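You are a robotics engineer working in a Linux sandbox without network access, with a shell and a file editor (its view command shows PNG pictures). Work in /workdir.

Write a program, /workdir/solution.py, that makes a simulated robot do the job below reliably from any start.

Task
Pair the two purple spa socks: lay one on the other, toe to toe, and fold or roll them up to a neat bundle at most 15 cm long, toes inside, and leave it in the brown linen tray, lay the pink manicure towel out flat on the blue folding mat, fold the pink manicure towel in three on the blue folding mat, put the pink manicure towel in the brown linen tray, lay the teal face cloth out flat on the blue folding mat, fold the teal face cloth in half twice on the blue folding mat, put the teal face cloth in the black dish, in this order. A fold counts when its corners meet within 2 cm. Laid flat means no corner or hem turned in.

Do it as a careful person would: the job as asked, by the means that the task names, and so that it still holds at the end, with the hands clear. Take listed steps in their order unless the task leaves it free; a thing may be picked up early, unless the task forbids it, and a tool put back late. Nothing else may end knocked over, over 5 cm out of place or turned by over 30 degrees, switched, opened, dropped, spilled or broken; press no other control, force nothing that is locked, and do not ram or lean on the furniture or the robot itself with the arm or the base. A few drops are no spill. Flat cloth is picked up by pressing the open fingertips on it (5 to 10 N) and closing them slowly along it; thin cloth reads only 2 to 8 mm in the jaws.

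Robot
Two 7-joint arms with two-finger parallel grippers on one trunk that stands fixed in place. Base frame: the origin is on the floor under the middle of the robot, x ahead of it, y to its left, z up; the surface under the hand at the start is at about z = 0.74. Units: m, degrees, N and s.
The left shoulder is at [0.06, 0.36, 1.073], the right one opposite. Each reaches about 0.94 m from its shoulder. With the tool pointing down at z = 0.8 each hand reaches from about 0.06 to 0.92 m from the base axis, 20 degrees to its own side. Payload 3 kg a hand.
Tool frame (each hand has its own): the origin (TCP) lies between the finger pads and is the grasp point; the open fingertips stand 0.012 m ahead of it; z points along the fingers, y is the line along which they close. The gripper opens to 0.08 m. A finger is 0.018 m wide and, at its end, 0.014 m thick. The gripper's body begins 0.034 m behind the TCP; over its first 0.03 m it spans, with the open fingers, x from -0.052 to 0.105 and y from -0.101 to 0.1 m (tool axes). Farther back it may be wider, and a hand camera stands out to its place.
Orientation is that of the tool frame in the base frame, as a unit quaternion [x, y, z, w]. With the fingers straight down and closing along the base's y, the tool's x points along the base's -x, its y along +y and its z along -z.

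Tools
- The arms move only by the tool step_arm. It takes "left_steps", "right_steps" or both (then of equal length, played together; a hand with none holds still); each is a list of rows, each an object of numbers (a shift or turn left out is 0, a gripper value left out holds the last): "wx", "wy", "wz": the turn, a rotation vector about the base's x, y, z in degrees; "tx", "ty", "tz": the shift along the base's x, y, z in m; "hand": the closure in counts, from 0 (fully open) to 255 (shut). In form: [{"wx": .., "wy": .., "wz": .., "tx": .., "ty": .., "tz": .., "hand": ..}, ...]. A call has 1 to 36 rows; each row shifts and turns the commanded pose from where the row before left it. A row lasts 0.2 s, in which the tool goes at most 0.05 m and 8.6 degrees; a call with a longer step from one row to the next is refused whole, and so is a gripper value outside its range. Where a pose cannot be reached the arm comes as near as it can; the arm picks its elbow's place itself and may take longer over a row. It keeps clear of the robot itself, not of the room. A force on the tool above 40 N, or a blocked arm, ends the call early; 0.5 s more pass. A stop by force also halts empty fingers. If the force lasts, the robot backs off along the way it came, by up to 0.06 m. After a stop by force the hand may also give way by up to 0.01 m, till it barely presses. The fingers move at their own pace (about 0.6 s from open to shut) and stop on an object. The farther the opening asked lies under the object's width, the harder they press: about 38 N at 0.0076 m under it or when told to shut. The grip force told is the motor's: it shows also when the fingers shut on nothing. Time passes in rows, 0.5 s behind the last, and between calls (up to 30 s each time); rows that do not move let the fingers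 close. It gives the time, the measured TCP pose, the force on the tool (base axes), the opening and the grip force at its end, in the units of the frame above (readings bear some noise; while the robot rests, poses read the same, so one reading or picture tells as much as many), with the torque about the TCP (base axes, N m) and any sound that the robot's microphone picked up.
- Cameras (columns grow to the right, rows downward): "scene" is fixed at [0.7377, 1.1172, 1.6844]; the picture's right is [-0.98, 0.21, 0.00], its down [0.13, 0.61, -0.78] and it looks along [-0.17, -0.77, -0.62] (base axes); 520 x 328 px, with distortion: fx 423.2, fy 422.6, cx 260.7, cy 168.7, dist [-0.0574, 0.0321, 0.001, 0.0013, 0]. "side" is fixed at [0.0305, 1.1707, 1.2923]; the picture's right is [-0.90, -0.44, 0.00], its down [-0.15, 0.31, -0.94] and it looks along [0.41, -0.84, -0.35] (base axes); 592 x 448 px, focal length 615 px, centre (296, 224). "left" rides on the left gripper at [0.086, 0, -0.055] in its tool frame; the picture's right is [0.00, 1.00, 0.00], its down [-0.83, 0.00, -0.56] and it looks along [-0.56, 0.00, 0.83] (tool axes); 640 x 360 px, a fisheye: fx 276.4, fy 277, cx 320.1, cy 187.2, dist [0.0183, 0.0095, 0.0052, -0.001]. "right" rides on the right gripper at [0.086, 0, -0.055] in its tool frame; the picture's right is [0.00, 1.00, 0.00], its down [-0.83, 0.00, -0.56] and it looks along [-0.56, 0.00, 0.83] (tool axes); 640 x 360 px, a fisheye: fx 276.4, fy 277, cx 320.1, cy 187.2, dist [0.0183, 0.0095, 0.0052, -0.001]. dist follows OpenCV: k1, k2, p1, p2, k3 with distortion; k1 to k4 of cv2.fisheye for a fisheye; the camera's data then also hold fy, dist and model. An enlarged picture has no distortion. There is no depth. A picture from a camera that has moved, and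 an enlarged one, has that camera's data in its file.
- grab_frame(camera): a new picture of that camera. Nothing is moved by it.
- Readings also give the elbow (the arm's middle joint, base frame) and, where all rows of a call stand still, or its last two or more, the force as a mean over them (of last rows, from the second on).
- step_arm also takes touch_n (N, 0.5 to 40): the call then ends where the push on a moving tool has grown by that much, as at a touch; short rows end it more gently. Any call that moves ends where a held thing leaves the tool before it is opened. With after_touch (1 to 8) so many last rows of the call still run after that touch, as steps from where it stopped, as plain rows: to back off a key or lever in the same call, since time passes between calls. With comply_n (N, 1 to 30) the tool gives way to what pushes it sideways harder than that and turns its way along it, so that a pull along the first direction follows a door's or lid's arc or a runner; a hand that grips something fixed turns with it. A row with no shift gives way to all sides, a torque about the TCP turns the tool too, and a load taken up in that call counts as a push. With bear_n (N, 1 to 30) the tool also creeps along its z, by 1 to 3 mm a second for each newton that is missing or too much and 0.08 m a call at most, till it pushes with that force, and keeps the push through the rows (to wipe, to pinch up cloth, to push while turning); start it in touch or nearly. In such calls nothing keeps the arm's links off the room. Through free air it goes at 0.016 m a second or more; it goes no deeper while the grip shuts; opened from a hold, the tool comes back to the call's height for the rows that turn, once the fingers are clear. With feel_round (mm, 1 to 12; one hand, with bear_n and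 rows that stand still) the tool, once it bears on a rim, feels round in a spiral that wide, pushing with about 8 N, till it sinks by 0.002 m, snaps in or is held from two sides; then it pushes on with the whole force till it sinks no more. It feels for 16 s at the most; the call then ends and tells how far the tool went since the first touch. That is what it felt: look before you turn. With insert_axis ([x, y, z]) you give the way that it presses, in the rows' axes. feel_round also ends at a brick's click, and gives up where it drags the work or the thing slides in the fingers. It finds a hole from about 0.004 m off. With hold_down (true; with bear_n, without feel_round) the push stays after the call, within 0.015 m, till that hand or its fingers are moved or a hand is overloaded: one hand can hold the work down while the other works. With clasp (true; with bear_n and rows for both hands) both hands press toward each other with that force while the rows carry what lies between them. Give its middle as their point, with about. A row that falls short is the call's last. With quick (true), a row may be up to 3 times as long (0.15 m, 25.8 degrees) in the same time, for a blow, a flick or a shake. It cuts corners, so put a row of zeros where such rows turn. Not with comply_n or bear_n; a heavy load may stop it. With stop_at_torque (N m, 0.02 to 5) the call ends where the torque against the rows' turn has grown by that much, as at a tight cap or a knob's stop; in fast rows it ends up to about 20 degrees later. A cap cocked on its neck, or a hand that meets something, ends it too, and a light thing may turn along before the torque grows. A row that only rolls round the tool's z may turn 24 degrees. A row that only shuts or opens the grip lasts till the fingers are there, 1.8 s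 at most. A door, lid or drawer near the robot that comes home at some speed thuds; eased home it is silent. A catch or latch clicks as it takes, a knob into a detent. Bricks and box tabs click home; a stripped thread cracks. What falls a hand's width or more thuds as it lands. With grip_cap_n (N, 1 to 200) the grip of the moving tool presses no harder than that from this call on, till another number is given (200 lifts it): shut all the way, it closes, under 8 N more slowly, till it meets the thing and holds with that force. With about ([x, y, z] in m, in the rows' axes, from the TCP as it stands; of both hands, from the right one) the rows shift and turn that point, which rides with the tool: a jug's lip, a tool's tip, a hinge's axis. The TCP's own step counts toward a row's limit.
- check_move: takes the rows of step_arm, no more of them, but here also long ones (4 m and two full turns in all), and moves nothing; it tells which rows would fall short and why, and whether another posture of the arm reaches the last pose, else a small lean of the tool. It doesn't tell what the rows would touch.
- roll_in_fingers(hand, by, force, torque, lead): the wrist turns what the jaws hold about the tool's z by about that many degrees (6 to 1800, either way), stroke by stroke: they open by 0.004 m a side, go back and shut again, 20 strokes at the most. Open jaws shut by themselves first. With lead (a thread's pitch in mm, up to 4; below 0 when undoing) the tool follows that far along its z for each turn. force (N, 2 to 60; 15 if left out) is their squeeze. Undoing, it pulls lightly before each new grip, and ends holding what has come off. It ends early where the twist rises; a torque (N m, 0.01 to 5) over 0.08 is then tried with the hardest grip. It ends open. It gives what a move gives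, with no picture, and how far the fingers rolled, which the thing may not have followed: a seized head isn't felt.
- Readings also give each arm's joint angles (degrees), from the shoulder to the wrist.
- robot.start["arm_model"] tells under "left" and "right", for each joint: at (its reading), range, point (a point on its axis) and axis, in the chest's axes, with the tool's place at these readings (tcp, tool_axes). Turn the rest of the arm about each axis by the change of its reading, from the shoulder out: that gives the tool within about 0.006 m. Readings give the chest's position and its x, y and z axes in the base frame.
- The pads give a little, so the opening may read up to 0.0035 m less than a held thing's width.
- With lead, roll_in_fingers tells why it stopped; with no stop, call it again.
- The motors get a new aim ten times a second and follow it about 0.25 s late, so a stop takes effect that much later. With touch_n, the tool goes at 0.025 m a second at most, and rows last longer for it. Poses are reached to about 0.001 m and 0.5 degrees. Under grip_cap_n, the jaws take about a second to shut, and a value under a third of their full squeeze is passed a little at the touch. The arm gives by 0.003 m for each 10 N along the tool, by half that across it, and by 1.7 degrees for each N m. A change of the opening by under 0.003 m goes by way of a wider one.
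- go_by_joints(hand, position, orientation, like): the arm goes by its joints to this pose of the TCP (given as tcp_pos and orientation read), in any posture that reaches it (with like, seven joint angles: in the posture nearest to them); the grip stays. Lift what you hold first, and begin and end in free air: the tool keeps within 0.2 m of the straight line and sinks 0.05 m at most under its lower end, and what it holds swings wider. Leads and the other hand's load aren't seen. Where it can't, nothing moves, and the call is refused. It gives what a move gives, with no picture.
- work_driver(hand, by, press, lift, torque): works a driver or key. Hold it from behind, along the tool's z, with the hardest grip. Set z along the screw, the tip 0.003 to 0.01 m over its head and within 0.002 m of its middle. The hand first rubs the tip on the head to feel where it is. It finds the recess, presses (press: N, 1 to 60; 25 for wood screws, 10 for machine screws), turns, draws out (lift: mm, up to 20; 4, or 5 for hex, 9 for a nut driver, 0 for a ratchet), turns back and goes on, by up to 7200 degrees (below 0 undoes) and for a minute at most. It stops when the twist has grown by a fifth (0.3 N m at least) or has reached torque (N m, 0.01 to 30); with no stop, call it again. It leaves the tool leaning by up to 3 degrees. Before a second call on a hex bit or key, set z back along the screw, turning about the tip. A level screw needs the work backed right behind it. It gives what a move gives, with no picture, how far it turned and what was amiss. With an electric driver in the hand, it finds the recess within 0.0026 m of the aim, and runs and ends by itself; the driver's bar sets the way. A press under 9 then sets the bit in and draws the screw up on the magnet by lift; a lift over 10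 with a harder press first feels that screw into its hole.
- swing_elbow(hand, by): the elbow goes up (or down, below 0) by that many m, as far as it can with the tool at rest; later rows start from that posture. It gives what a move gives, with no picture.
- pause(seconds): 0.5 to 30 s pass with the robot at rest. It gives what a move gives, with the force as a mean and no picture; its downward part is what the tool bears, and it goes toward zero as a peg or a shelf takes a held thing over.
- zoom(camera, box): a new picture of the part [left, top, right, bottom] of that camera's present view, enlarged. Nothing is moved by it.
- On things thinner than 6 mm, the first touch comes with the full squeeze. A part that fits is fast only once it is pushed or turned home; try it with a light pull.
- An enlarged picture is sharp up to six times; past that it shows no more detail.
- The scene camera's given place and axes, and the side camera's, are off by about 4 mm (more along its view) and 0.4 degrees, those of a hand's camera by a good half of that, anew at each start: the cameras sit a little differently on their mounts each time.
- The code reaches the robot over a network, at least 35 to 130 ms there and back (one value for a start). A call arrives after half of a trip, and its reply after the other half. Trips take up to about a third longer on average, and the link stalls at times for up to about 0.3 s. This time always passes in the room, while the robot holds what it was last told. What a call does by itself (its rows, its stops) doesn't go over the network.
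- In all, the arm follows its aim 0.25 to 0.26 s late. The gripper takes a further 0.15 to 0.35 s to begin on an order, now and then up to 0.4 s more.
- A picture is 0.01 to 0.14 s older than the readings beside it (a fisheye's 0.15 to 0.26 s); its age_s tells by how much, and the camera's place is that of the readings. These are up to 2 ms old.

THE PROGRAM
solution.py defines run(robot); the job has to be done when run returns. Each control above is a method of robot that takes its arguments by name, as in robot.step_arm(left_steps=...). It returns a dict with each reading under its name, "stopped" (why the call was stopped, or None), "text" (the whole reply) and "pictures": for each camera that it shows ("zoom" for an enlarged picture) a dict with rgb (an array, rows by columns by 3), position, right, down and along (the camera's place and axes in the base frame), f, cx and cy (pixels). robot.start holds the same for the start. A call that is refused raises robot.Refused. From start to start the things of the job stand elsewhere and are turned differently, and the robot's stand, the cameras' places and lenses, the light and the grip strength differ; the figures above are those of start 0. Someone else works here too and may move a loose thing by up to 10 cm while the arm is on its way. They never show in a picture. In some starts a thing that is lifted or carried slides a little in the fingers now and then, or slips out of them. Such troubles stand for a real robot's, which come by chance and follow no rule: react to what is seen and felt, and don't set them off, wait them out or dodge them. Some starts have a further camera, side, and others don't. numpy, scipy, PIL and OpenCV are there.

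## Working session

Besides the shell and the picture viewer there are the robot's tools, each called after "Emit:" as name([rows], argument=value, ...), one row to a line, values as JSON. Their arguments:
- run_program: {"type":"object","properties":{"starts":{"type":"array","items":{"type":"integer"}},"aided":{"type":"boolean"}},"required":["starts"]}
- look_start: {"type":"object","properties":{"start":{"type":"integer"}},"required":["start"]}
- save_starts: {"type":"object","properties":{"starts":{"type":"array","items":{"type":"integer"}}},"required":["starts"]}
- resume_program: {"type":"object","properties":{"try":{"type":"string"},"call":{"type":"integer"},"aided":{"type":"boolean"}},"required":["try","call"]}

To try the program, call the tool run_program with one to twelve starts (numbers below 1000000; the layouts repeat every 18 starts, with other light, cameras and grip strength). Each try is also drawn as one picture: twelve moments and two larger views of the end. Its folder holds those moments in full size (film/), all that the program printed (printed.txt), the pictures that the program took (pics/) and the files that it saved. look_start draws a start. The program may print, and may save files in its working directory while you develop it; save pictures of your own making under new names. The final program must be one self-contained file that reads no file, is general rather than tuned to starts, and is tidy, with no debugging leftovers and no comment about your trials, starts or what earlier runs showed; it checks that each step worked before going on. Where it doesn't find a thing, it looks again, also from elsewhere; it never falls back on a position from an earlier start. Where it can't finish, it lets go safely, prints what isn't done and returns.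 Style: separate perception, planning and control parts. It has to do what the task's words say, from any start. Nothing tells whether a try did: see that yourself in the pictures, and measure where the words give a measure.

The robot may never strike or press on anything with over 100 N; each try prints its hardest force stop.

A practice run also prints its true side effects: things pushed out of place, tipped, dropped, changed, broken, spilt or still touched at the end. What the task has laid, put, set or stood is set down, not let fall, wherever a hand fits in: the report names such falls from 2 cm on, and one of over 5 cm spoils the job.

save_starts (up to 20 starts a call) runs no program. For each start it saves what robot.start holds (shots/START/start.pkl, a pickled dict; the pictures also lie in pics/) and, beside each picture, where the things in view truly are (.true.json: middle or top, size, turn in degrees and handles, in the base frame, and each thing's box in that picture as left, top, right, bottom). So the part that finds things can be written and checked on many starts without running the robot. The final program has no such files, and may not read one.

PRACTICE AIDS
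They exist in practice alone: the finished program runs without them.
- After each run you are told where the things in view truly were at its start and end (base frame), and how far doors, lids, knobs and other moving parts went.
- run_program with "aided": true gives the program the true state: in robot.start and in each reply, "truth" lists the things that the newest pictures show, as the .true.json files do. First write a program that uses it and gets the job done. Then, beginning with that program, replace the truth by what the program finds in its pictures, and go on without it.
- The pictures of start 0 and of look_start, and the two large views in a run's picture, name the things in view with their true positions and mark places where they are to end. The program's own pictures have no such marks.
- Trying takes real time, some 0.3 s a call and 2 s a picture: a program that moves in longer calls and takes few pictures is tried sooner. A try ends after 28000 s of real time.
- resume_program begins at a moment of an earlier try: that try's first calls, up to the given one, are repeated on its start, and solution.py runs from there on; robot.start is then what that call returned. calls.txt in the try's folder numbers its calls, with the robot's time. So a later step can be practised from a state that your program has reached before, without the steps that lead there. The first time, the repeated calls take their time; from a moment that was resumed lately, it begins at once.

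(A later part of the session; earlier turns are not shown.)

```bash
cd /workdir && cat dev/build.sh; python3 dev/rows.py 300 '010*start[0-3]' 'step1|pair|half|bundle' 6; for s in 4 5 6 7 8 9 10 11; do echo "== $s"; grep -v "pic \|press" runs/010_start$s/log.txt | cut -c1-170; done
```

```text
#!/bin/bash
cd /workdir/dev; cat p0_head.py devlib.py p1_perception.py p2_planning.py p3_control.py $(ls p4_job.py 2>/dev/null) "$@" > ../solution.py; python3 -m py_compile ../solution.py && date
(916, 1500, 3)
== 4
[4|15s] shape [0.1794 0.2319 0.1794 0.2319] stray 1.0000 area 0.0241 [0.7799 0.7997 0.8041]
[11|59s] pinch {'left': (0.7608, 0.0, 2.4, 4.9)}
[18|87s] shape [0.1861 0.2298 0.1861 0.2298] stray 1.0000 area 0.0260 [0.7758 0.7902 0.7984]
[24|109s] pinch {'left': (0.7583, 0.0038, 19.5, 7.8)}
[33|184s] unfurled 0.0033 -21.87161891530647 -141.56181041488543
[43|218s] shape [0.2636 0.1938 0.4937 0.1417] stray 1.0000 area 0.0435 [0.7564 0.777  0.7828]
[52|249s] pinch {'left': (0.7591, 0.0, 2.8, 6.6)}
[59|276s] shape [0.2639 0.1983 0.4771 0.1295] stray 1.0000 area 0.0432 [0.758  0.7787 0.7844]
[67|303s] pinch {'left': (0.7588, 0.0001, 4.0, 9.2)}
[74|330s] shape [0.2802 0.1711 0.4321 0.1182] stray 1.0000 area 0.0421 [0.7577 0.7789 0.7831]
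[82|351s] pinch {'left': (0.7588, 0.0043, 18.6, 6.4)}
[94|412s] unfurled 0.0046 -13.560731465737916 -195.31449210616472
[106|438s] shape [0.1781 0.2733 0.1704 0.4626] stray 1.0000 area 0.0537 [0.7506 0.7715 0.775 ]
[116|466s] pinch {'left': (0.7608, 0.0011, 3.1, 8.0)}
[117|472s] stopped: stopped in row 3 (left hand): the held thing left the tool; the commanded pose is now the measured one
[125|494s] unfurled 0.0002 -27.0428827158252 -167.2999585459726
[136|527s] shape [0.1764 0.272  0.1771 0.4621] stray 1.0000 area 0.0534 [0.7521 0.7734 0.777 ]
== 5
[4|13s] shape [0.1396 0.2612 0.1396 0.2612] stray 1.0000 area 0.0232 [0.7669 0.7891 0.8066]
[13|36s] pinch {'right': (0.7553, 0.0047, 30.4, 5.7)}
[22|77s] unfurled 0.0046 116.61434219115786 -131.89300954340447
[29|104s] shape [0.2201 0.0835 0.3345 0.2079] stray 0.0206 area 0.0339 [0.7577 0.7736 0.775 ]
[29|106s] check every row is in reach
[42|144s] pinch {'left': (0.7607, 0.0058, 23.3, 5.6), 'right': (0.7609, 0.005, 18.3, 4.7)}
[49|190s] taut True False 0.2332293720782183 [(0.0058, [0.2, -0.2, -0.4]), (0.0044, [-1.0, 0.4, 0.0])]
[49|192s] check every row is in reach
[49|192s] lay -4.500583379471152 0 [ 0. -1.] 0.20800000000000002
[55|226s] laid [(0.0057, [-0.8, 1.8, 0.7]), (0.0047, [0.6, 4.8, 4.7])]
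[56|233s] smooth {'left': (np.float64(0.7625), [0.5, 0.8, 1.8]), 'right': (np.float64(0.7639), [-0.7, 3.4, 3.7])}
[66|263s] shape [0.0611 0.1943 0.3146 0.211 ] stray 0.0440 area 0.0296 [0.7561 0.7714 0.7773]
[76|287s] pinch {'left': (0.7603, 0.0057, 21.9, 6.0)}
[83|315s] unfurled 0.0058 -29.008934085627203 19.948854145651303
[91|337s] shape [0.1873 0.1307 0.3918 0.1612] stray 0.0253 area 0.0293 [0.7631 0.7737 0.776 ]
[100|356s] pinch {'left': (0.764, 0.0025, 29.8, 5.5)}
[108|427s] unfurled 0.0025 -129.5558408577724 129.01849732075394
[116|459s] shape [0.1621 0.1831 0.1077 0.186 ] stray 0.0260 area 0.0232 [0.7679 0.7771 0.7794]
[126|485s] pinch {'left': (0.7645, 0.0052, 30.0, 7.4)}
[135|525s] unfurled 0.0044 -149.73007745179657 133.72835003275992
[144|557s] shape [0.1265 0.1766 0.1936 0.1373] stray 1.0000 area 0.0218 [0.7674 0.7941 0.8023]
[154|590s] pinch {'left': (0.7633, 0.0028, 30.2, 6.9)}
[163|619s] unfurled 0.0027 -154.53115383871386 144.50103385145107
[171|638s] shape [0.1811 0.1627 0.1514 0.4014] stray 1.0000 area 0.0330 [0.7557 0.7709 0.7747]
== 6
[4|12s] shape [0.1756 0.2302 0.1756 0.2302] stray 1.0000 area 0.0243 [0.7808 0.8041 0.8065]
[16|60s] pinch {'left': (0.7699, 0.0073, 5.5, 6.1)}
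[26|139s] unfurled 0.0036 -164.8444535786095 177.76318462367897
[33|167s] shape [0.2055 0.1557 0.472  0.1978] stray 0.0280 area 0.0380 [0.7628 0.7766 0.7801]
[44|213s] pinch {'left': (0.7622, 0.0046, 10.8, 6.7)}
[54|287s] unfurled 0.004 -16.583328495321283 -149.58214285861422
[64|322s] shape [0.1592 0.4206 0.1592 0.4206] stray 1.0000 area 0.0421 [0.763  0.7745 0.7781]
[74|364s] pinch {'right': (0.7646, 0.0072, 11.1, 6.6)}
[84|417s] unfurled 0.0063 3.9248895381006577 178.14809845979087
[94|442s] shape [0.1336 0.4368 0.2227 0.2521] stray 1.0000 area 0.0531 [0.7573 0.7769 0.7814]
[103|466s] pinch {'left': (0.7627, 0.0062, 26.9, 5.7)}
[114|531s] unfurled 0.0055 -166.6027756105322 186.7864304240226
[121|566s] shape [0.2053 0.2413 0.1889 0.477 ] stray 0.0331 area 0.0529 [0.7545 0.7727 0.781 ]
[121|568s] check every row is in reach
[136|613s] pinch {'left': (0.7622, 0.0053, 23.4, 9.5), 'right': (0.7648, 0.0089, 17.2, 7.5)}
[141|643s] taut True False 0.14133849440262197 [(0.0052, [-0.2, -0.2, 0.7]), (0.0088, [1.2, -0.7, 0.5])]
[141|644s] check every row is in reach
[141|644s] lay -155.9731589771908 -180 [-0.  1.] 0.328
[149|702s] laid [(0.0053, [-0.1, 0.6, 0.5]), (0.0046, [-0.4, -3.0, 2.9])]
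[159|727s] shape [0.358  0.2258 0.3763 0.224 ] stray 0.0306 area 0.0817 [0.7482 0.7658 0.7781]
[159|728s] check every row is in reach
[170|748s] pinch {'left': (0.7609, 0.0041, 34.2, 6.9), 'right': (0.7605, 0.0067, 7.3, 7.4)}
[177|768s] taut True False 0.22486713855074508 [(0.0038, [-0.6, -0.2, 0.8]), (0.0063, [-1.8, 0.4, 0.8])]
[177|770s] check every row is in reach
[177|770s] lay 3.100287584167063 0 [ 0. -1.] 0.328
[184|794s] laid [(0.0042, [0.6, 2.3, 4.7]), (0.0063, [-0.2, 1.5, 0.4])]
[193|815s] shape [0.3459 0.2555 0.35   0.2483] stray 0.0136 area 0.0879 [0.7459 0.7551 0.761 ]
== 7
[4|15s] shape [0.1424 0.2662 0.1424 0.2662] stray 1.0000 area 0.0240 [0.771  0.7965 0.813 ]
[14|45s] pinch {'left': (0.7558, 0.0044, 36.4, 6.6)}
[21|90s] unfurled 0.0043 -96.41402763625722 72.08744056008592
[28|112s] shape [0.2114 0.2154 0.0952 0.3368] stray 0.0176 area 0.0375 [0.7546 0.7724 0.7752]
[40|144s] pinch {'left': (0.7588, 0.0048, 24.9, 4.4)}
[48|190s] unfurled 0.0048 -117.62424385666498 137.58121975820066
[56|212s] shape [0.1958 0.339  0.1234 0.2191] stray 0.0326 area 0.0363 [0.7561 0.7767 0.78  ]
[64|238s] pinch {'left': (0.7639, 0.0048, 19.3, 6.9)}
[73|280s] unfurled 0.0043 -48.47608991199809 -141.64679279634936
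[83|309s] shape [0.2136 0.1681 0.3761 0.1418] stray 1.0000 area 0.0353 [0.7626 0.7745 0.7764]
[93|332s] pinch {'left': (0.7583, 0.0049, 22.4, 10.4)}
[103|373s] unfurled 0.0048 -177.37094365673443 188.20935390983914
[110|392s] shape [0.1991 0.2163 0.2682 0.2923] stray 0.0358 area 0.0523 [0.748  0.7728 0.7801]
[117|407s] pinch {'left': (0.7583, 0.0047, 21.7, 8.5)}
[127|441s] unfurled 0.0041 -1.957723539307196 -193.6146899200211
[138|464s] shape [0.2374 0.229  0.3    0.2127] stray 0.0326 area 0.0468 [0.7512 0.7688 0.7731]
[138|467s] check every row is in reach
[151|522s] pinch {'left': (0.7605, 0.0069, 28.9, 5.9), 'right': (0.7618, 0.0082, 34.3, 8.5)}
[155|544s] taut True False 0.17387078535510214 [(0.0053, [0.2, -0.1, -1.0]), (0.0081, [0.3, 0.6, -0.1])]
[155|545s] check every row is in reach
[155|545s] lay -135.49369075827877 -90 [-1. -0.] 0.198
[160|568s] laid [(0.0053, [0.9, -0.4, 0.2]), (0.0079, [0.2, 0.1, 1.4])]
[169|593s] shape [0.2369 0.2067 0.2616 0.2677] stray 0.0085 area 0.0582 [0.7476 0.7611 0.7676]
[169|593s] flat [ 0.6194  0.1354  0.3828  0.1252  0.3569 -0.0799  0.6133 -0.1322]
[178|626s] pinch {'left': (0.7581, 0.0085, 10.3, 6.7)}
[180|635s] folded [(0.0088, [-0.9, 0.8, 0.3])]
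[186|660s] fold [ 0.6209 -0.002   0.3743  0.0516  0.3555 -0.0811  0.606  -0.1315] [0.2524 0.134  0.2554 0.1304] 0.016687894720849937 [0.7477 0.7603 0.7739 0.7785]
[196|685s] pinch {'right': (0.7615, 0.008, 7.9, 7.9)}
[198|691s] folded [(0.0081, [-1.7, 0.1, 2.2])]
[206|712s] fold [ 0.6265  0.012   0.4909  0.0199  0.4436 -0.1302  0.6107 -0.1308] [0.1359 0.1574 0.1671 0.1436] 0.01742311118257198 [0.756  0.7759 0.8092 0.818 ]
[217|742s] pinch {'right': (0.771, 0.0115, 32.9, 11.7)}
[222|770s] carried 0.0108
[226|787s] down 3.6
[232|811s] stowed [ 0.8881 -0.405   0.8017 -0.2347  0.7112 -0.3447  0.7465 -0.4604] [0.191  0.1424 0.121  0.152 ] 0.017144071571010694 [0.7581 0.7827 0.7958 0.7981]
== 8
[4|12s] shape [0.1785 0.2303 0.1785 0.2303] stray 1.0000 area 0.0239 [0.7792 0.7983 0.808 ]
[12|44s] pinch {'left': (0.7594, 0.0001, 7.4, 6.5)}
[17|68s] shape [0.1827 0.2295 0.1827 0.2295] stray 1.0000 area 0.0255 [0.7752 0.7893 0.799 ]
[24|103s] pinch {'left': (0.7584, 0.0001, 0.1, 6.5)}
[31|128s] shape [0.1888 0.228  0.1888 0.228 ] stray 1.0000 area 0.0259 [0.7776 0.8054 0.818 ]
[38|157s] pinch {'left': (0.7581, 0.0031, 42.7, 7.4)}
[48|226s] unfurled 0.0021 -26.040908866839374 -175.6161858899402
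[59|258s] shape [0.4228 0.1708 0.4228 0.1708] stray 1.0000 area 0.0412 [0.7624 0.7716 0.7761]
[67|287s] pinch {'left': (0.7653, 0.0093, 43.0, 6.9)}
[75|326s] unfurled 0.0089 -13.094620845748459 -7.314074579363833
[82|348s] shape [0.157  0.2424 0.485  0.173 ] stray 0.0267 area 0.0398 [0.7603 0.7691 0.772 ]
[94|379s] pinch {'left': (0.7613, 0.0039, 42.7, 6.6)}
[105|462s] unfurled 0.0034 -179.84988956106923 190.49431823420173
[112|482s] shape [0.2056 0.4442 0.2056 0.4442] stray 1.0000 area 0.0540 [0.751  0.7656 0.7708]
[112|484s] check every row is in reach
[123|514s] pinch {'left': (0.7628, 0.0069, 5.1, 8.1), 'right': (0.7608, 0.0032, 42.9, 8.0)}
[128|550s] taut True False 0.18408424701750012 [(0.0039, [-0.5, -0.6, -0.9]), (0.0032, [0.6, 0.3, -0.3])]
[128|553s] check every row is in reach
[128|553s] lay -162.24422606354403 -180 [-0.  1.] 0.328
[136|605s] lag {'left': array([ 0.007, -0.005,  0.   ]), 'right': array([ 0.001,  0.003, -0.001])} {'left': (array([   0.52,    0.16,    0.76, -180.  ,   22.  ,    0.  ])
[136|605s] laid [(0.0045, [-1.9, -7.7, 11.6]), (0.0027, [1.7, -0.6, 0.3])]
[137|610s] smooth {'left': (np.float64(0.7659), [-2.5, -4.8, 5.3]), 'right': (np.float64(0.7616), [0.5, -1.1, 3.0])}
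[148|631s] shape [0.2508 0.3692 0.2506 0.3488] stray 0.0098 area 0.0897 [0.7446 0.7487 0.7627]
[148|632s] flat [ 0.5646  0.1711  0.3175  0.2138  0.2966 -0.1548  0.5461 -0.1772]
[148|633s] check every row is in reach
[161|659s] pinch {'left': (0.7598, 0.0052, 42.8, 8.3), 'right': (0.7599, 0.0073, 6.8, 5.0)}
[163|665s] folded [(0.0049, [-0.4, 0.5, 0.8]), (0.004, [0.5, 0.6, 1.3])]
[174|691s] fold [ 0.5671  0.0642  0.3102  0.0969  0.2946 -0.1555  0.5423 -0.1729] [0.2589 0.2529 0.2484 0.2384] 0.005772832228247078 [0.7438 0.7485 0.7583 0.7671]
[174|692s] check every row is in reach
[185|716s] pinch {'left': (0.7601, 0.0062, 25.4, 9.2), 'right': (0.7602, 0.0038, 38.8, 8.3)}
[187|733s] folded [(0.0051, [2.8, -3.1, 6.7]), (0.0039, [-2.8, -0.5, 3.6])]
[199|787s] fold [ 0.5635  0.0672  0.3062  0.0977  0.2892 -0.0258  0.5595 -0.0527] [0.2591 0.1247 0.2717 0.1199] 0.007566709852981277 [0.7537 0.7596 0.7704 0.774 ]
[208|816s] pinch {'right': (0.7648, 0.0077, 25.9, 7.7)}
[213|846s] carried 0.0074
[216|859s] down 6.5
[223|883s] stowed [ 0.5263 -0.4227  0.4845 -0.2854  0.3226 -0.3145  0.3261 -0.435 ] [0.1435 0.1645 0.1205 0.2007] 0.011117655833973597 [0.7668 0.7842 0.8077 0.8157]
== 9
[4|13s] shape [0.1657 0.1729 0.1126 0.2105] stray 0.0260 area 0.0243 [0.761  0.7885 0.8139]
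[12|32s] pinch {'left': (0.7555, 0.0046, 24.5, 10.5)}
[19|70s] unfurled 0.0047 -88.1168498672709 69.57166692842104
[28|100s] shape [0.1353 0.2657 0.0971 0.3409] stray 1.0000 area 0.0293 [0.7675 0.7814 0.7835]
[28|102s] check every row is in reach
[41|152s] pinch {'left': (0.7595, 0.005, 25.3, 7.3), 'right': (0.7649, 0.004, 23.0, 7.9)}
[48|189s] taut True False 0.17410390575745277 [(0.0049, [-0.5, -0.5, 0.0]), (0.0041, [0.1, 0.5, 0.3])]
[48|191s] check every row is in reach
[48|191s] lay -121.5118157464153 -90 [-1. -0.] 0.198
[53|218s] laid [(0.0049, [1.5, -0.5, 1.9]), (0.0041, [3.6, 1.4, 5.6])]
[54|225s] smooth {'left': (np.float64(0.7629), [1.1, -1.0, 2.9]), 'right': (np.float64(0.7638), [2.3, 1.2, 4.8])}
[63|254s] shape [0.26   0.2084 0.1985 0.2349] stray 0.0208 area 0.0501 [0.7457 0.7647 0.775 ]
[63|256s] check every row is in reach
[72|279s] pinch {'left': (0.7588, 0.0088, 5.1, 6.2), 'right': (0.7587, 0.0051, 22.7, 4.5)}
[76|296s] taut True False 0.22680643729841532 [(0.0051, [-0.5, -0.4, -0.5]), (0.0046, [0.4, -0.3, 0.5])]
[76|297s] check every row is in reach
[76|297s] lay -80.16204026588531 -90 [1. 0.] 0.198
[81|315s] laid [(0.0051, [-1.3, -0.5, 0.1]), (0.0046, [-0.2, 0.2, 0.3])]
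[82|321s] smooth {'left': (np.float64(0.7624), [-0.8, 1.0, 0.3]), 'right': (np.float64(0.76), [0.2, 0.1, 2.0])}
[90|342s] shape [0.2338 0.2573 0.2505 0.2468] stray 0.0170 area 0.0612 [0.745  0.7605 0.7662]
[90|344s] check every row is in reach
[100|366s] pinch {'left': (0.7585, 0.0116, 25.6, 7.0), 'right': (0.7584, 0.0051, 25.3, 7.3)}
[103|381s] taut True False 0.23180215702188794 [(0.0118, [-0.6, 0.1, -0.6]), (0.0044, [-0.4, -1.0, 0.4])]
[103|381s] check every row is in reach
[103|381s] lay -94.94093571911594 -90 [-1. -0.] 0.198
[108|412s] laid [(0.0118, [0.0, -0.1, 0.7]), (0.0043, [0.5, -0.4, -0.1])]
[110|420s] smooth {'left': (np.float64(0.7617), [-0.8, 0.5, 0.1]), 'right': (np.float64(0.7611), [1.0, 0.6, 0.5])}
[118|450s] shape [0.2575 0.228  0.241  0.225 ] stray 0.0224 area 0.0569 [0.7495 0.7708 0.7773]
[118|453s] check every row is in reach
[127|474s] pinch {'left': (0.7581, 0.0121, 22.7, 7.2), 'right': (0.7585, 0.012, 24.4, 6.2)}
[130|486s] stopped: stopped in row 5 (left hand): the force on the tool changed by as much as was asked; the commanded pose now lies on the row's line
[130|486s] taut True True 0.23551685714614992 [(0.012, [0.7, -2.5, -0.7]), (0.0122, [-0.1, 2.5, 0.9])]
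[130|487s] check every row is in reach
[130|487s] lay -86.13968542425252 -90 [1. 0.] 0.198
[135|504s] laid [(0.012, [0.1, -0.9, 0.6]), (0.0121, [0.0, 0.2, 1.0])]
[136|509s] smooth {'left': (np.float64(0.7598), [-0.4, 0.4, 1.1]), 'right': (np.float64(0.759), [-0.6, -1.0, 2.6])}
[144|532s] shape [0.2377 0.257  0.24   0.2572] stray 0.0081 area 0.0617 [0.7461 0.7632 0.7663]
[144|532s] flat [ 0.5324  0.0986  0.2947  0.1011  0.2826 -0.1556  0.5226 -0.1584]
[144|535s] check every row is in reach
[157|578s] pinch {'left': (0.7603, 0.0066, 13.2, 7.0), 'right': (0.7606, 0.006, 16.5, 9.7)}
[159|592s] folded [(0.0061, [0.8, 0.8, -0.4]), (0.0047, [1.7, 0.8, 4.6])]
[168|610s] lag {'left': array([ 0.066, -0.393, -0.13 ]), 'right': array([-0.113, -0.033, -0.092])} {'left': (array([  0.4 ,   0.46,   1.08, -30.  ,   0.  ,   0.  ]), 0.34
[170|615s] lag {'left': array([ 0.06 , -0.361, -0.121]), 'right': array([-0.112, -0.132, -0.092])} {'left': (array([  0.4 ,   0.46,   1.08, -30.  ,   0.  ,   0.  ]), 0.34
[170|617s] cut off [ 0.4254 -0.0966]
[172|620s] lag {'left': array([ 0.055, -0.327, -0.111]), 'right': array([-0.128,  0.035, -0.156])} {'left': (array([  0.4 ,   0.46,   1.08, -30.  ,   0.  ,   0.  ]), 0.34
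[173|625s] lag {'left': array([ 0.048, -0.295, -0.099]), 'right': array([-0.127, -0.064, -0.156])} {'left': (array([  0.4 ,   0.46,   1.08, -30.  ,   0.  ,   0.  ]), 0.34
[173|627s] fold [ 0.5735 -0.1664  0.5499 -0.0259  0.2834 -0.0324  0.2872 -0.1688] [0.1425 0.2666 0.1364 0.2863] 0.008481164931685783 [0.733  0.7354 0.7366 0.777 ]
[182|647s] pinch {'right': (0.7616, 0.0133, 24.7, 6.9)}
[185|655s] lag {'right': array([-0.101, -0.003,  0.038])} {'right': (array([ 0.51, -0.1 ,  0.77, 90.65,  0.  ,  0.  ]), 0.44)}
[185|655s] folded [(0.0121, [0.6, 0.6, 0.8])]
[188|666s] lag {'right': array([-0.045, -0.001, -0.065])} {'right': (array([ 0.46, -0.1 ,  0.88, 90.82,  0.63, -2.6 ]), 0.383)}
[190|669s] lag {'left': array([-0.002, -0.001, -0.   ]), 'right': array([-0.065,  0.095, -0.177])} {'left': (array([  0.4 ,   0.46,   1.08, -30.  ,   0.  ,   0.  ]), 0.34
[192|673s] lag {'left': array([-0.002, -0.001, -0.   ]), 'right': array([-0.067, -0.006, -0.168])} {'left': (array([  0.4 ,   0.46,   1.08, -30.  ,   0.  ,   0.  ]), 0.34
[192|675s] cut off [ 0.4687 -0.0695]
[194|677s] lag {'left': array([-0.002, -0.001, -0.   ]), 'right': array([-0.112,  0.065, -0.225])} {'left': (array([  0.4 ,   0.46,   1.08, -30.  ,   0.  ,   0.  ]), 0.34
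[196|682s] lag {'left': array([-0.002, -0.001, -0.   ]), 'right': array([-0.113, -0.035, -0.22 ])} {'left': (array([  0.4 ,   0.46,   1.08, -30.  ,   0.  ,   0.  ]), 0.34
[196|684s] fold [ 0.5624 -0.1609  0.5482 -0.0091  0.3892  0.0084  0.3697 -0.1607] [0.1525 0.16   0.1702 0.1927] 0.017566537401466395 [0.7368 0.7623 0.785  0.7998]
[199|689s] lag {'left': array([-0.002, -0.001, -0.   ]), 'right': array([-0.122, -0.021,  0.016])} {'left': (array([  0.4 ,   0.46,   1.08, -30.  ,   0.  ,   0.  ]), 0.34
== 10
[4|14s] shape [0.2184 0.1246 0.1145 0.2271] stray 0.0295 area 0.0244 [0.7819 0.7908 0.797 ]
[18|76s] pinch {'left': (0.7709, 0.0061, 30.5, 7.5)}
[28|136s] unfurled 0.0059 -134.80198867450633 144.3757701743018
[35|170s] shape [0.2301 0.2228 0.3348 0.1068] stray 0.0464 area 0.0379 [0.7681 0.7761 0.7909]
[35|172s] check every row is in reach
[46|206s] pinch {'left': (0.7628, 0.0, 28.8, 6.8), 'right': (0.7602, 0.0055, 9.1, 5.2)}
[55|239s] shape [0.1705 0.1698 0.3979 0.1851] stray 1.0000 area 0.0369 [0.7678 0.7774 0.7917]
[55|242s] check every row is in reach
[67|280s] pinch {'left': (0.7645, 0.0065, 19.5, 12.0), 'right': (0.7605, 0.0078, 6.0, 7.6)}
[72|310s] taut True False 0.22237380691079603 [(0.0045, [0.1, 0.1, 0.6]), (0.004, [-0.5, 0.6, -0.2])]
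[72|312s] check every row is in reach
[72|312s] lay -42.50944357207172 0 [-0.  1.] 0.338
[79|349s] laid [(0.0044, [0.2, -3.2, 3.5]), (0.0046, [0.0, -2.1, 2.0])]
[83|360s] lag {'left': array([-0.001, -0.   , -0.026]), 'right': array([-0.   ,  0.002,  0.001])} {'left': (array([ 0.32,  0.19,  0.83, -0.02, 21.79,  0.12]), 0.182), 'ri
[86|365s] lag {'left': array([-0.167,  0.074, -0.291]), 'right': array([ 0.14 ,  0.655, -0.225])} {'left': (array([  0.49,   0.12,   1.09,   0.  , -22.  ,   0.  ]), 0.534
[88|371s] lag {'left': array([-0.167,  0.174, -0.291]), 'right': array([ 0.139,  0.653, -0.215])} {'left': (array([  0.49,   0.02,   1.09,   0.  , -22.  ,   0.  ]), 0.577
[88|375s] cut off [0.3968 0.0653]
[91|380s] lag {'left': array([-0.134,  0.028, -0.356]), 'right': array([ 0.139,  0.653, -0.211])} {'left': (array([  0.46,   0.17,   1.16,   0.  , -22.  ,   0.  ]), 0.527
[93|386s] lag {'left': array([-0.134,  0.128, -0.356]), 'right': array([ 0.139,  0.653, -0.211])} {'left': (array([  0.46,   0.07,   1.16,   0.  , -22.  ,   0.  ]), 0.562
[93|390s] cut off [0.3974 0.0655]
[96|394s] lag {'left': array([-0.134,  0.028, -0.356]), 'right': array([ 0.14 ,  0.653, -0.21 ])} {'left': (array([  0.46,   0.17,   1.16,   0.  , -22.  ,   0.  ]), 0.527
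[98|401s] lag {'left': array([-0.134,  0.128, -0.356]), 'right': array([ 0.14 ,  0.653, -0.21 ])} {'left': (array([  0.46,   0.07,   1.16,   0.  , -22.  ,   0.  ]), 0.563
[98|405s] cut off [0.3973 0.065 ]
[98|405s] shape [0.2549 0.1373 0.1635 0.409 ] stray 1.0000 area 0.0479 [0.734 0.734 0.734]
[102|408s] lag {'left': array([-0.078, -0.266, -0.279]), 'right': array([0.112, 0.417, 0.106])} {'left': (array([  0.4 ,   0.46,   1.08, -30.  ,   0.  ,   0.  ]), 0.342),
[104|412s] lag {'left': array([-0.167,  0.074, -0.291]), 'right': array([ 0.14 ,  0.653, -0.21 ])} {'left': (array([  0.49,   0.12,   1.09,   0.  , -22.  ,   0.  ]), 0.53
[106|417s] lag {'left': array([-0.167,  0.174, -0.291]), 'right': array([ 0.14 ,  0.653, -0.21 ])} {'left': (array([  0.49,   0.02,   1.09,   0.  , -22.  ,   0.  ]), 0.57
[106|421s] cut off [0.3971 0.0654]
[109|426s] lag {'left': array([-0.134,  0.028, -0.356]), 'right': array([ 0.14 ,  0.653, -0.21 ])} {'left': (array([  0.46,   0.17,   1.16,   0.  , -22.  ,   0.  ]), 0.52
[111|432s] lag {'left': array([-0.134,  0.128, -0.356]), 'right': array([ 0.14 ,  0.653, -0.21 ])} {'left': (array([  0.46,   0.07,   1.16,   0.  , -22.  ,   0.  ]), 0.56
[111|436s] cut off [0.3966 0.0653]
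[114|440s] lag {'left': array([-0.134,  0.028, -0.356]), 'right': array([ 0.14 ,  0.653, -0.21 ])} {'left': (array([  0.46,   0.17,   1.16,   0.  , -22.  ,   0.  ]), 0.52
[116|447s] lag {'left': array([-0.134,  0.128, -0.356]), 'right': array([ 0.14 ,  0.653, -0.21 ])} {'left': (array([  0.46,   0.07,   1.16,   0.  , -22.  ,   0.  ]), 0.56
[116|451s] cut off [0.3973 0.0654]
[116|451s] shape [0.2497 0.1382 0.1681 0.4071] stray 1.0000 area 0.0480 [0.734 0.734 0.734]
[120|456s] lag {'left': array([-0.078, -0.266, -0.279]), 'right': array([0.111, 0.416, 0.106])} {'left': (array([  0.4 ,   0.46,   1.08, -30.  ,   0.  ,   0.  ]), 0.342),
[122|460s] lag {'left': array([-0.167,  0.074, -0.291]), 'right': array([ 0.14 ,  0.653, -0.21 ])} {'left': (array([  0.49,   0.12,   1.09,   0.  , -22.  ,   0.  ]), 0.53
[124|471s] lag {'left': array([-0.167,  0.174, -0.291]), 'right': array([ 0.14 ,  0.653, -0.21 ])} {'left': (array([  0.49,   0.02,   1.09,   0.  , -22.  ,   0.  ]), 0.57
[124|477s] cut off [0.397  0.0653]
[127|485s] lag {'left': array([-0.134,  0.028, -0.356]), 'right': array([ 0.14 ,  0.653, -0.21 ])} {'left': (array([  0.46,   0.17,   1.16,   0.  , -22.  ,   0.  ]), 0.52
[129|497s] lag {'left': array([-0.134,  0.128, -0.356]), 'right': array([ 0.14 ,  0.653, -0.21 ])} {'left': (array([  0.46,   0.07,   1.16,   0.  , -22.  ,   0.  ]), 0.56
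[129|502s] cut off [0.3972 0.0654]
[132|509s] lag {'left': array([-0.134,  0.028, -0.356]), 'right': array([ 0.14 ,  0.653, -0.21 ])} {'left': (array([  0.46,   0.17,   1.16,   0.  , -22.  ,   0.  ]), 0.52
[134|519s] lag {'left': array([-0.134,  0.128, -0.356]), 'right': array([ 0.14 ,  0.653, -0.21 ])} {'left': (array([  0.46,   0.07,   1.16,   0.  , -22.  ,   0.  ]), 0.56
[134|523s] cut off [0.3967 0.0652]
[134|523s] shape [0.2585 0.1373 0.1603 0.4092] stray 1.0000 area 0.0481 [0.733  0.7809 0.8056]
[137|528s] lag {'left': array([-0.078, -0.266, -0.279]), 'right': array([0.109, 0.423, 0.106])} {'left': (array([  0.4 ,   0.46,   1.08, -30.  ,   0.  ,   0.  ]), 0.342),
[139|531s] lag {'left': array([-0.167,  0.074, -0.291]), 'right': array([ 0.14 ,  0.653, -0.21 ])} {'left': (array([  0.49,   0.12,   1.09,   0.  , -22.  ,   0.  ]), 0.53
[141|537s] lag {'left': array([-0.167,  0.174, -0.291]), 'right': array([ 0.14 ,  0.653, -0.21 ])} {'left': (array([  0.49,   0.02,   1.09,   0.  , -22.  ,   0.  ]), 0.57
[141|541s] cut off [0.397  0.0656]
[144|545s] lag {'left': array([-0.134,  0.028, -0.356]), 'right': array([ 0.14 ,  0.653, -0.21 ])} {'left': (array([  0.46,   0.17,   1.16,   0.  , -22.  ,   0.  ]), 0.52
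[146|552s] lag {'left': array([-0.134,  0.128, -0.356]), 'right': array([ 0.14 ,  0.653, -0.21 ])} {'left': (array([  0.46,   0.07,   1.16,   0.  , -22.  ,   0.  ]), 0.56
[146|556s] cut off [0.3972 0.0655]
[149|560s] lag {'left': array([-0.134,  0.028, -0.356]), 'right': array([ 0.14 ,  0.653, -0.21 ])} {'left': (array([  0.46,   0.17,   1.16,   0.  , -22.  ,   0.  ]), 0.52
[151|566s] lag {'left': array([-0.134,  0.128, -0.356]), 'right': array([ 0.14 ,  0.653, -0.21 ])} {'left': (array([  0.46,   0.07,   1.16,   0.  , -22.  ,   0.  ]), 0.56
[151|570s] cut off [0.3971 0.0654]
[151|570s] shape [0.2552 0.1382 0.1626 0.4084] stray 1.0000 area 0.0481 [0.733  0.781  0.8082]
== 11
[4|11s] shape [0.1867 0.1558 0.1093 0.2318] stray 0.0287 area 0.0241 [0.7594 0.7876 0.804 ]
[12|34s] pinch {'left': (0.756, 0.0047, 29.8, 6.7)}
[20|75s] unfurled 0.0044 -84.35503807470846 78.14282878639318
[28|102s] shape [0.1598 0.1894 0.2719 0.2403] stray 0.0380 area 0.0393 [0.7473 0.7728 0.7752]
[28|104s] check every row is in reach
[40|143s] pinch {'left': (0.7626, 0.0083, 29.1, 9.1), 'right': (0.7605, 0.0063, 5.7, 7.5)}
[46|172s] taut True False 0.14589479085971507 [(0.0063, [0.1, -0.5, -0.1]), (0.0036, [0.1, -0.4, -0.3])]
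[46|174s] check every row is in reach
[46|174s] lay -147.07971762355353 -90 [-1. -0.] 0.20800000000000002
[51|202s] laid [(0.0063, [3.2, -0.8, 2.9]), (0.0036, [0.2, 0.3, -0.2])]
[62|232s] shape [0.1776 0.1905 0.1834 0.2776] stray 0.0222 area 0.0398 [0.7442 0.7675 0.773 ]
[62|234s] check every row is in reach
[73|267s] pinch {'left': (0.7617, 0.0078, 7.7, 7.7), 'right': (0.7606, 0.0074, 11.6, 8.2)}
[76|280s] stopped: stopped in row 4 (right hand): the force on the tool changed by as much as was asked; the commanded pose now lies on the row's lin
[76|280s] taut True True 0.23654086327736268 [(0.004, [2.4, -1.1, 0.1]), (0.0038, [-1.8, 0.3, -0.2])]
[76|281s] check every row is in reach
[76|281s] lay -1.0181854501953467 0 [ 0. -1.] 0.20800000000000002
[82|297s] laid [(0.0043, [0.4, 5.0, 7.2]), (0.0039, [0.9, 3.4, 4.1])]
[92|321s] shape [0.2336 0.2511 0.2393 0.2441] stray 0.0112 area 0.0589 [0.7421 0.7554 0.7582]
[92|322s] check every row is in reach
[102|345s] pinch {'left': (0.7608, 0.0049, 26.2, 9.9), 'right': (0.7608, 0.0039, 38.1, 7.7)}
[105|360s] stopped: stopped in row 5 (left hand): the force on the tool changed by as much as was asked; the commanded pose now lies on the row's line
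[105|360s] taut True True 0.2349275207377799 [(0.004, [-2.9, -1.7, -0.2]), (0.0039, [2.9, 1.4, -1.2])]
[105|362s] check right hand would fall short: row 6 (row 6: the arm would meet the robot's body; short by 0.046 m and 0.0 degrees; another posture of the arm reaches the 
[105|362s] check every row is in reach
[105|362s] lay -178.24283262477417 -90 [-1. -0.] 0.20800000000000002
[111|385s] laid [(0.0041, [2.3, -1.6, 3.6]), (0.0039, [1.0, 0.7, -0.7])]
[119|419s] shape [0.2381 0.2524 0.2368 0.2539] stray 0.0119 area 0.0603 [0.7439 0.7541 0.7604]
[119|422s] check every row is in reach
[128|450s] pinch {'left': (0.7587, 0.0042, 43.5, 5.9), 'right': (0.7582, 0.0038, 35.0, 6.4)}
[131|463s] taut True False 0.23380267320969622 [(0.0042, [-0.2, 0.3, -0.3]), (0.0038, [-0.3, 0.3, -0.2])]
[131|465s] check every row is in reach
[131|465s] lay -93.02330482557846 -90 [1. 0.] 0.20800000000000002
[135|484s] laid [(0.0042, [-0.1, -0.6, 0.2]), (0.0039, [0.3, 0.2, 1.6])]
[143|502s] shape [0.2522 0.2541 0.2491 0.2498] stray 0.0043 area 0.0631 [0.7428 0.7481 0.7537]
[143|502s] flat [ 0.5449  0.0968  0.2927  0.0974  0.2888 -0.1567  0.5379 -0.1529]
[143|504s] check every row is in reach
[155|552s] pinch {'left': (0.7602, 0.005, 26.2, 6.7), 'right': (0.7602, 0.0084, 31.4, 6.5)}
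[157|565s] folded [(0.0043, [0.1, 0.1, 1.3]), (0.0085, [2.2, 2.1, 2.6])]
[166|591s] lag {'left': array([ 0.073, -0.39 , -0.129]), 'right': array([-0.118, -0.028, -0.092])} {'left': (array([  0.4 ,   0.46,   1.08, -30.  ,   0.  ,   0.  ]), 0.34
[168|596s] lag {'left': array([ 0.069, -0.355, -0.122]), 'right': array([-0.116, -0.127, -0.092])} {'left': (array([  0.4 ,   0.46,   1.08, -30.  ,   0.  ,   0.  ]), 0.34
[168|598s] cut off [ 0.4321 -0.0894]
[170|601s] lag {'left': array([ 0.064, -0.324, -0.111]), 'right': array([-0.131,  0.033, -0.157])} {'left': (array([  0.4 ,   0.46,   1.08, -30.  ,   0.  ,   0.  ]), 0.34
[172|606s] lag {'left': array([ 0.059, -0.293, -0.1  ]), 'right': array([-0.131, -0.067, -0.157])} {'left': (array([  0.4 ,   0.46,   1.08, -30.  ,   0.  ,   0.  ]), 0.34
[172|608s] fold [ 0.5619 -0.1539  0.5553 -0.0241  0.2893 -0.0258  0.2917 -0.1557] [0.13   0.266  0.13   0.2702] 0.013625746833366354 [0.733  0.745  0.8128 0.818 ]
[182|633s] pinch {'right': (0.7619, 0.0078, 36.5, 5.5)}
[184|641s] lag {'right': array([-0.09 , -0.002,  0.017])} {'right': (array([ 0.49, -0.09,  0.79, 90.16,  0.  ,  0.  ]), 0.429)}
[184|641s] folded [(0.0078, [0.0, -0.2, 0.1])]
[187|651s] lag {'right': array([-0.045, -0.   , -0.064])} {'right': (array([ 0.46, -0.09,  0.88, 90.09,  0.32, -2.92]), 0.386)}
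[190|654s] lag {'left': array([-0.003,  0.002, -0.   ]), 'right': array([-0.068,  0.097, -0.18 ])} {'left': (array([  0.4 ,   0.46,   1.08, -30.  ,   0.  ,   0.  ]), 0.34
[191|658s] lag {'left': array([-0.003,  0.002, -0.   ]), 'right': array([-0.07 , -0.003, -0.17 ])} {'left': (array([  0.4 ,   0.46,   1.08, -30.  ,   0.  ,   0.  ]), 0.34
[191|661s] cut off [ 0.462  -0.0597]
[194|664s] lag {'left': array([-0.003,  0.002, -0.   ]), 'right': array([-0.108,  0.066, -0.227])} {'left': (array([  0.4 ,   0.46,   1.08, -30.  ,   0.  ,   0.  ]), 0.34
[196|667s] lag {'left': array([-0.003,  0.002,  0.   ]), 'right': array([-0.108, -0.035, -0.223])} {'left': (array([  0.4 ,   0.46,   1.08, -30.  ,   0.  ,   0.  ]), 0.34
[196|670s] fold [ 0.5556 -0.1473  0.5473 -0.0314  0.3661  0.0288  0.3868 -0.1536] [0.1163 0.191  0.1836 0.1689] 0.016939854540704888 [0.7348 0.76   0.792  0.8118]
[198|674s] lag {'left': array([-0.003,  0.002,  0.   ]), 'right': array([-0.114, -0.01 ,  0.016])} {'left': (array([  0.4 ,   0.46,   1.08, -30.  ,   0.  ,   0.  ]), 0.34
```

View /workdir/v/a.png

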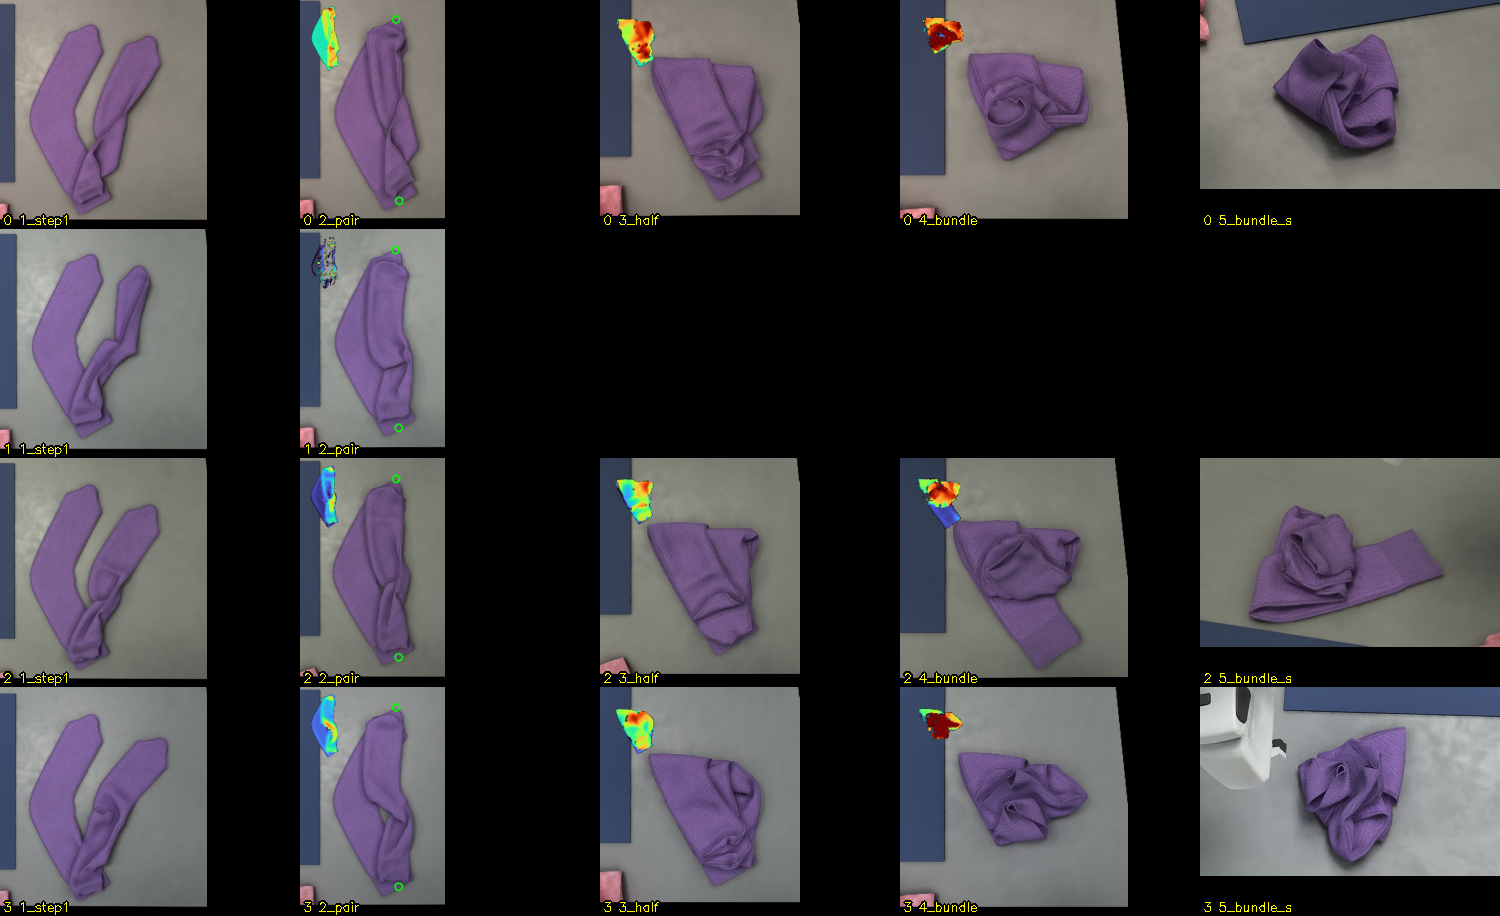

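```bash
cd /workdir && python3 dev/rows.py 270 '010*start[4-7]' 'one|two|flat|end|fold|missed|carried|stowed' 7
```

```text
(1030, 1890, 3)
```

View /workdir/v/a.png

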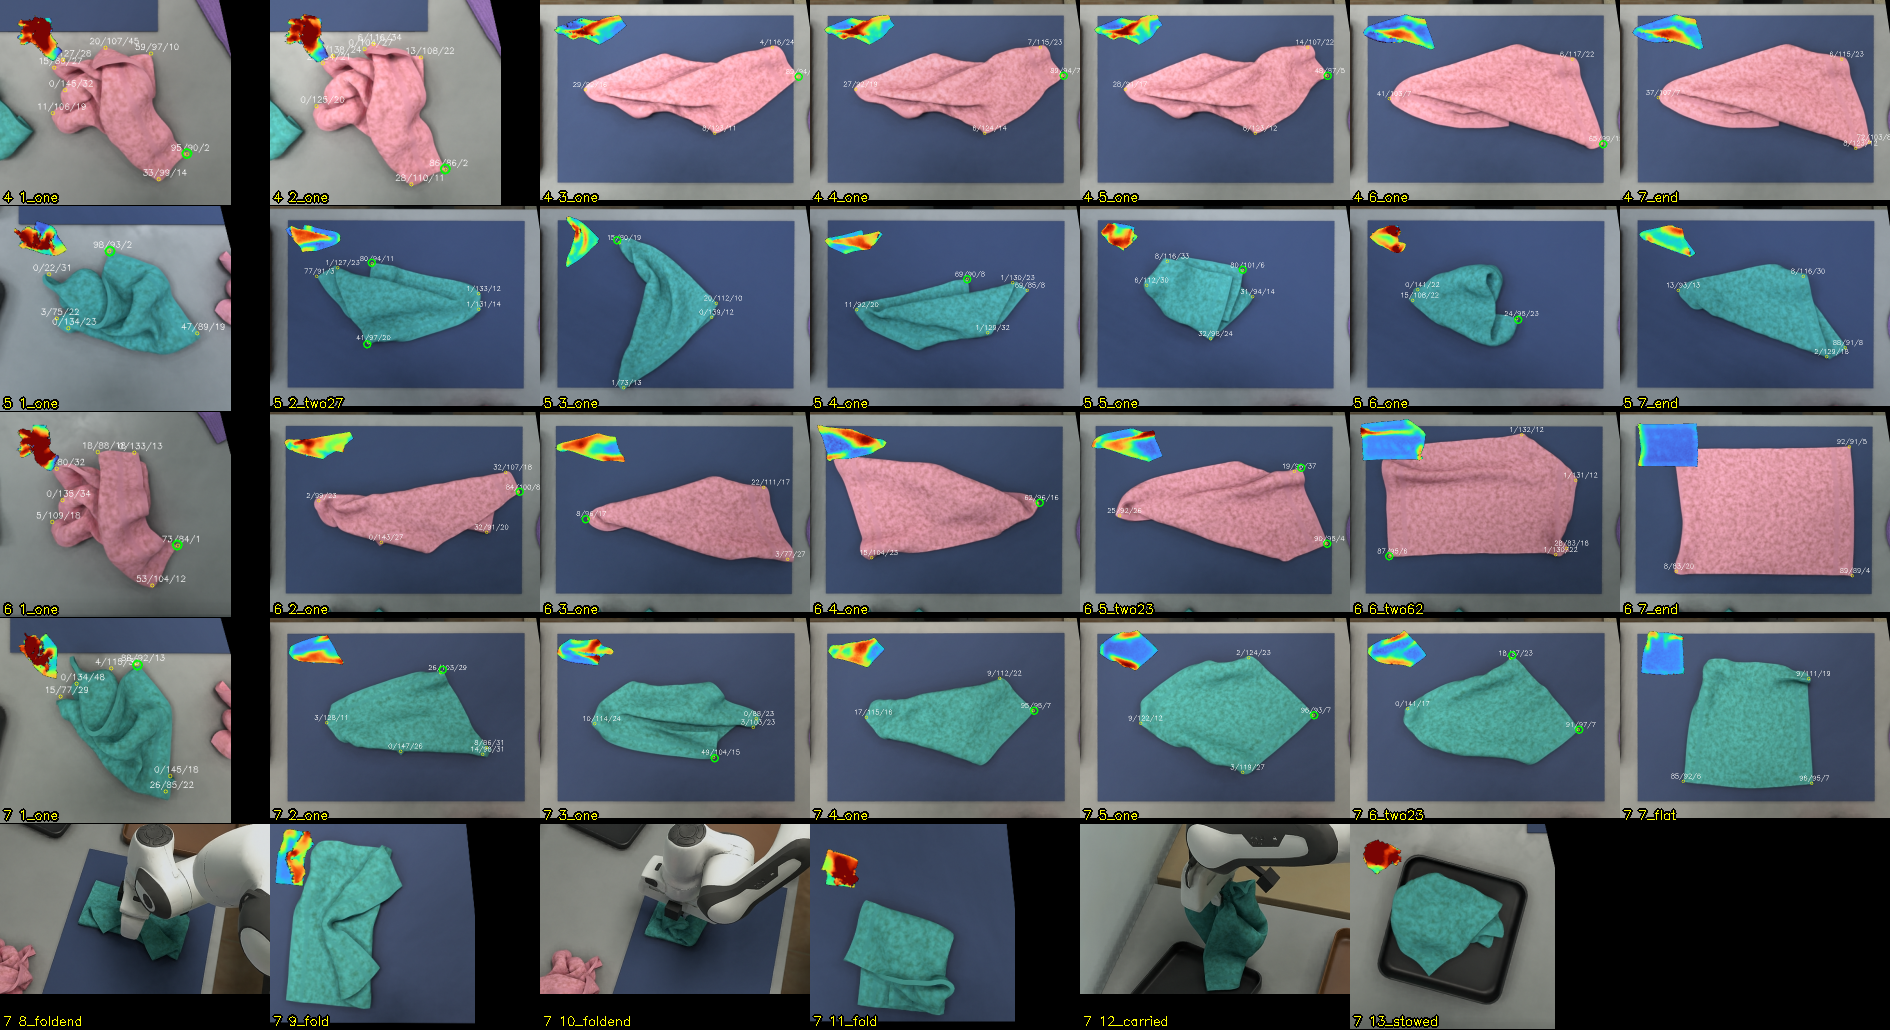

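```bash
cd /workdir && python3 dev/rows.py 270 '010*start[8-9],010*start11' 'one|two|flat|end|fold|missed|carried|stowed' 7
```

```text
(1236, 1890, 3)
```

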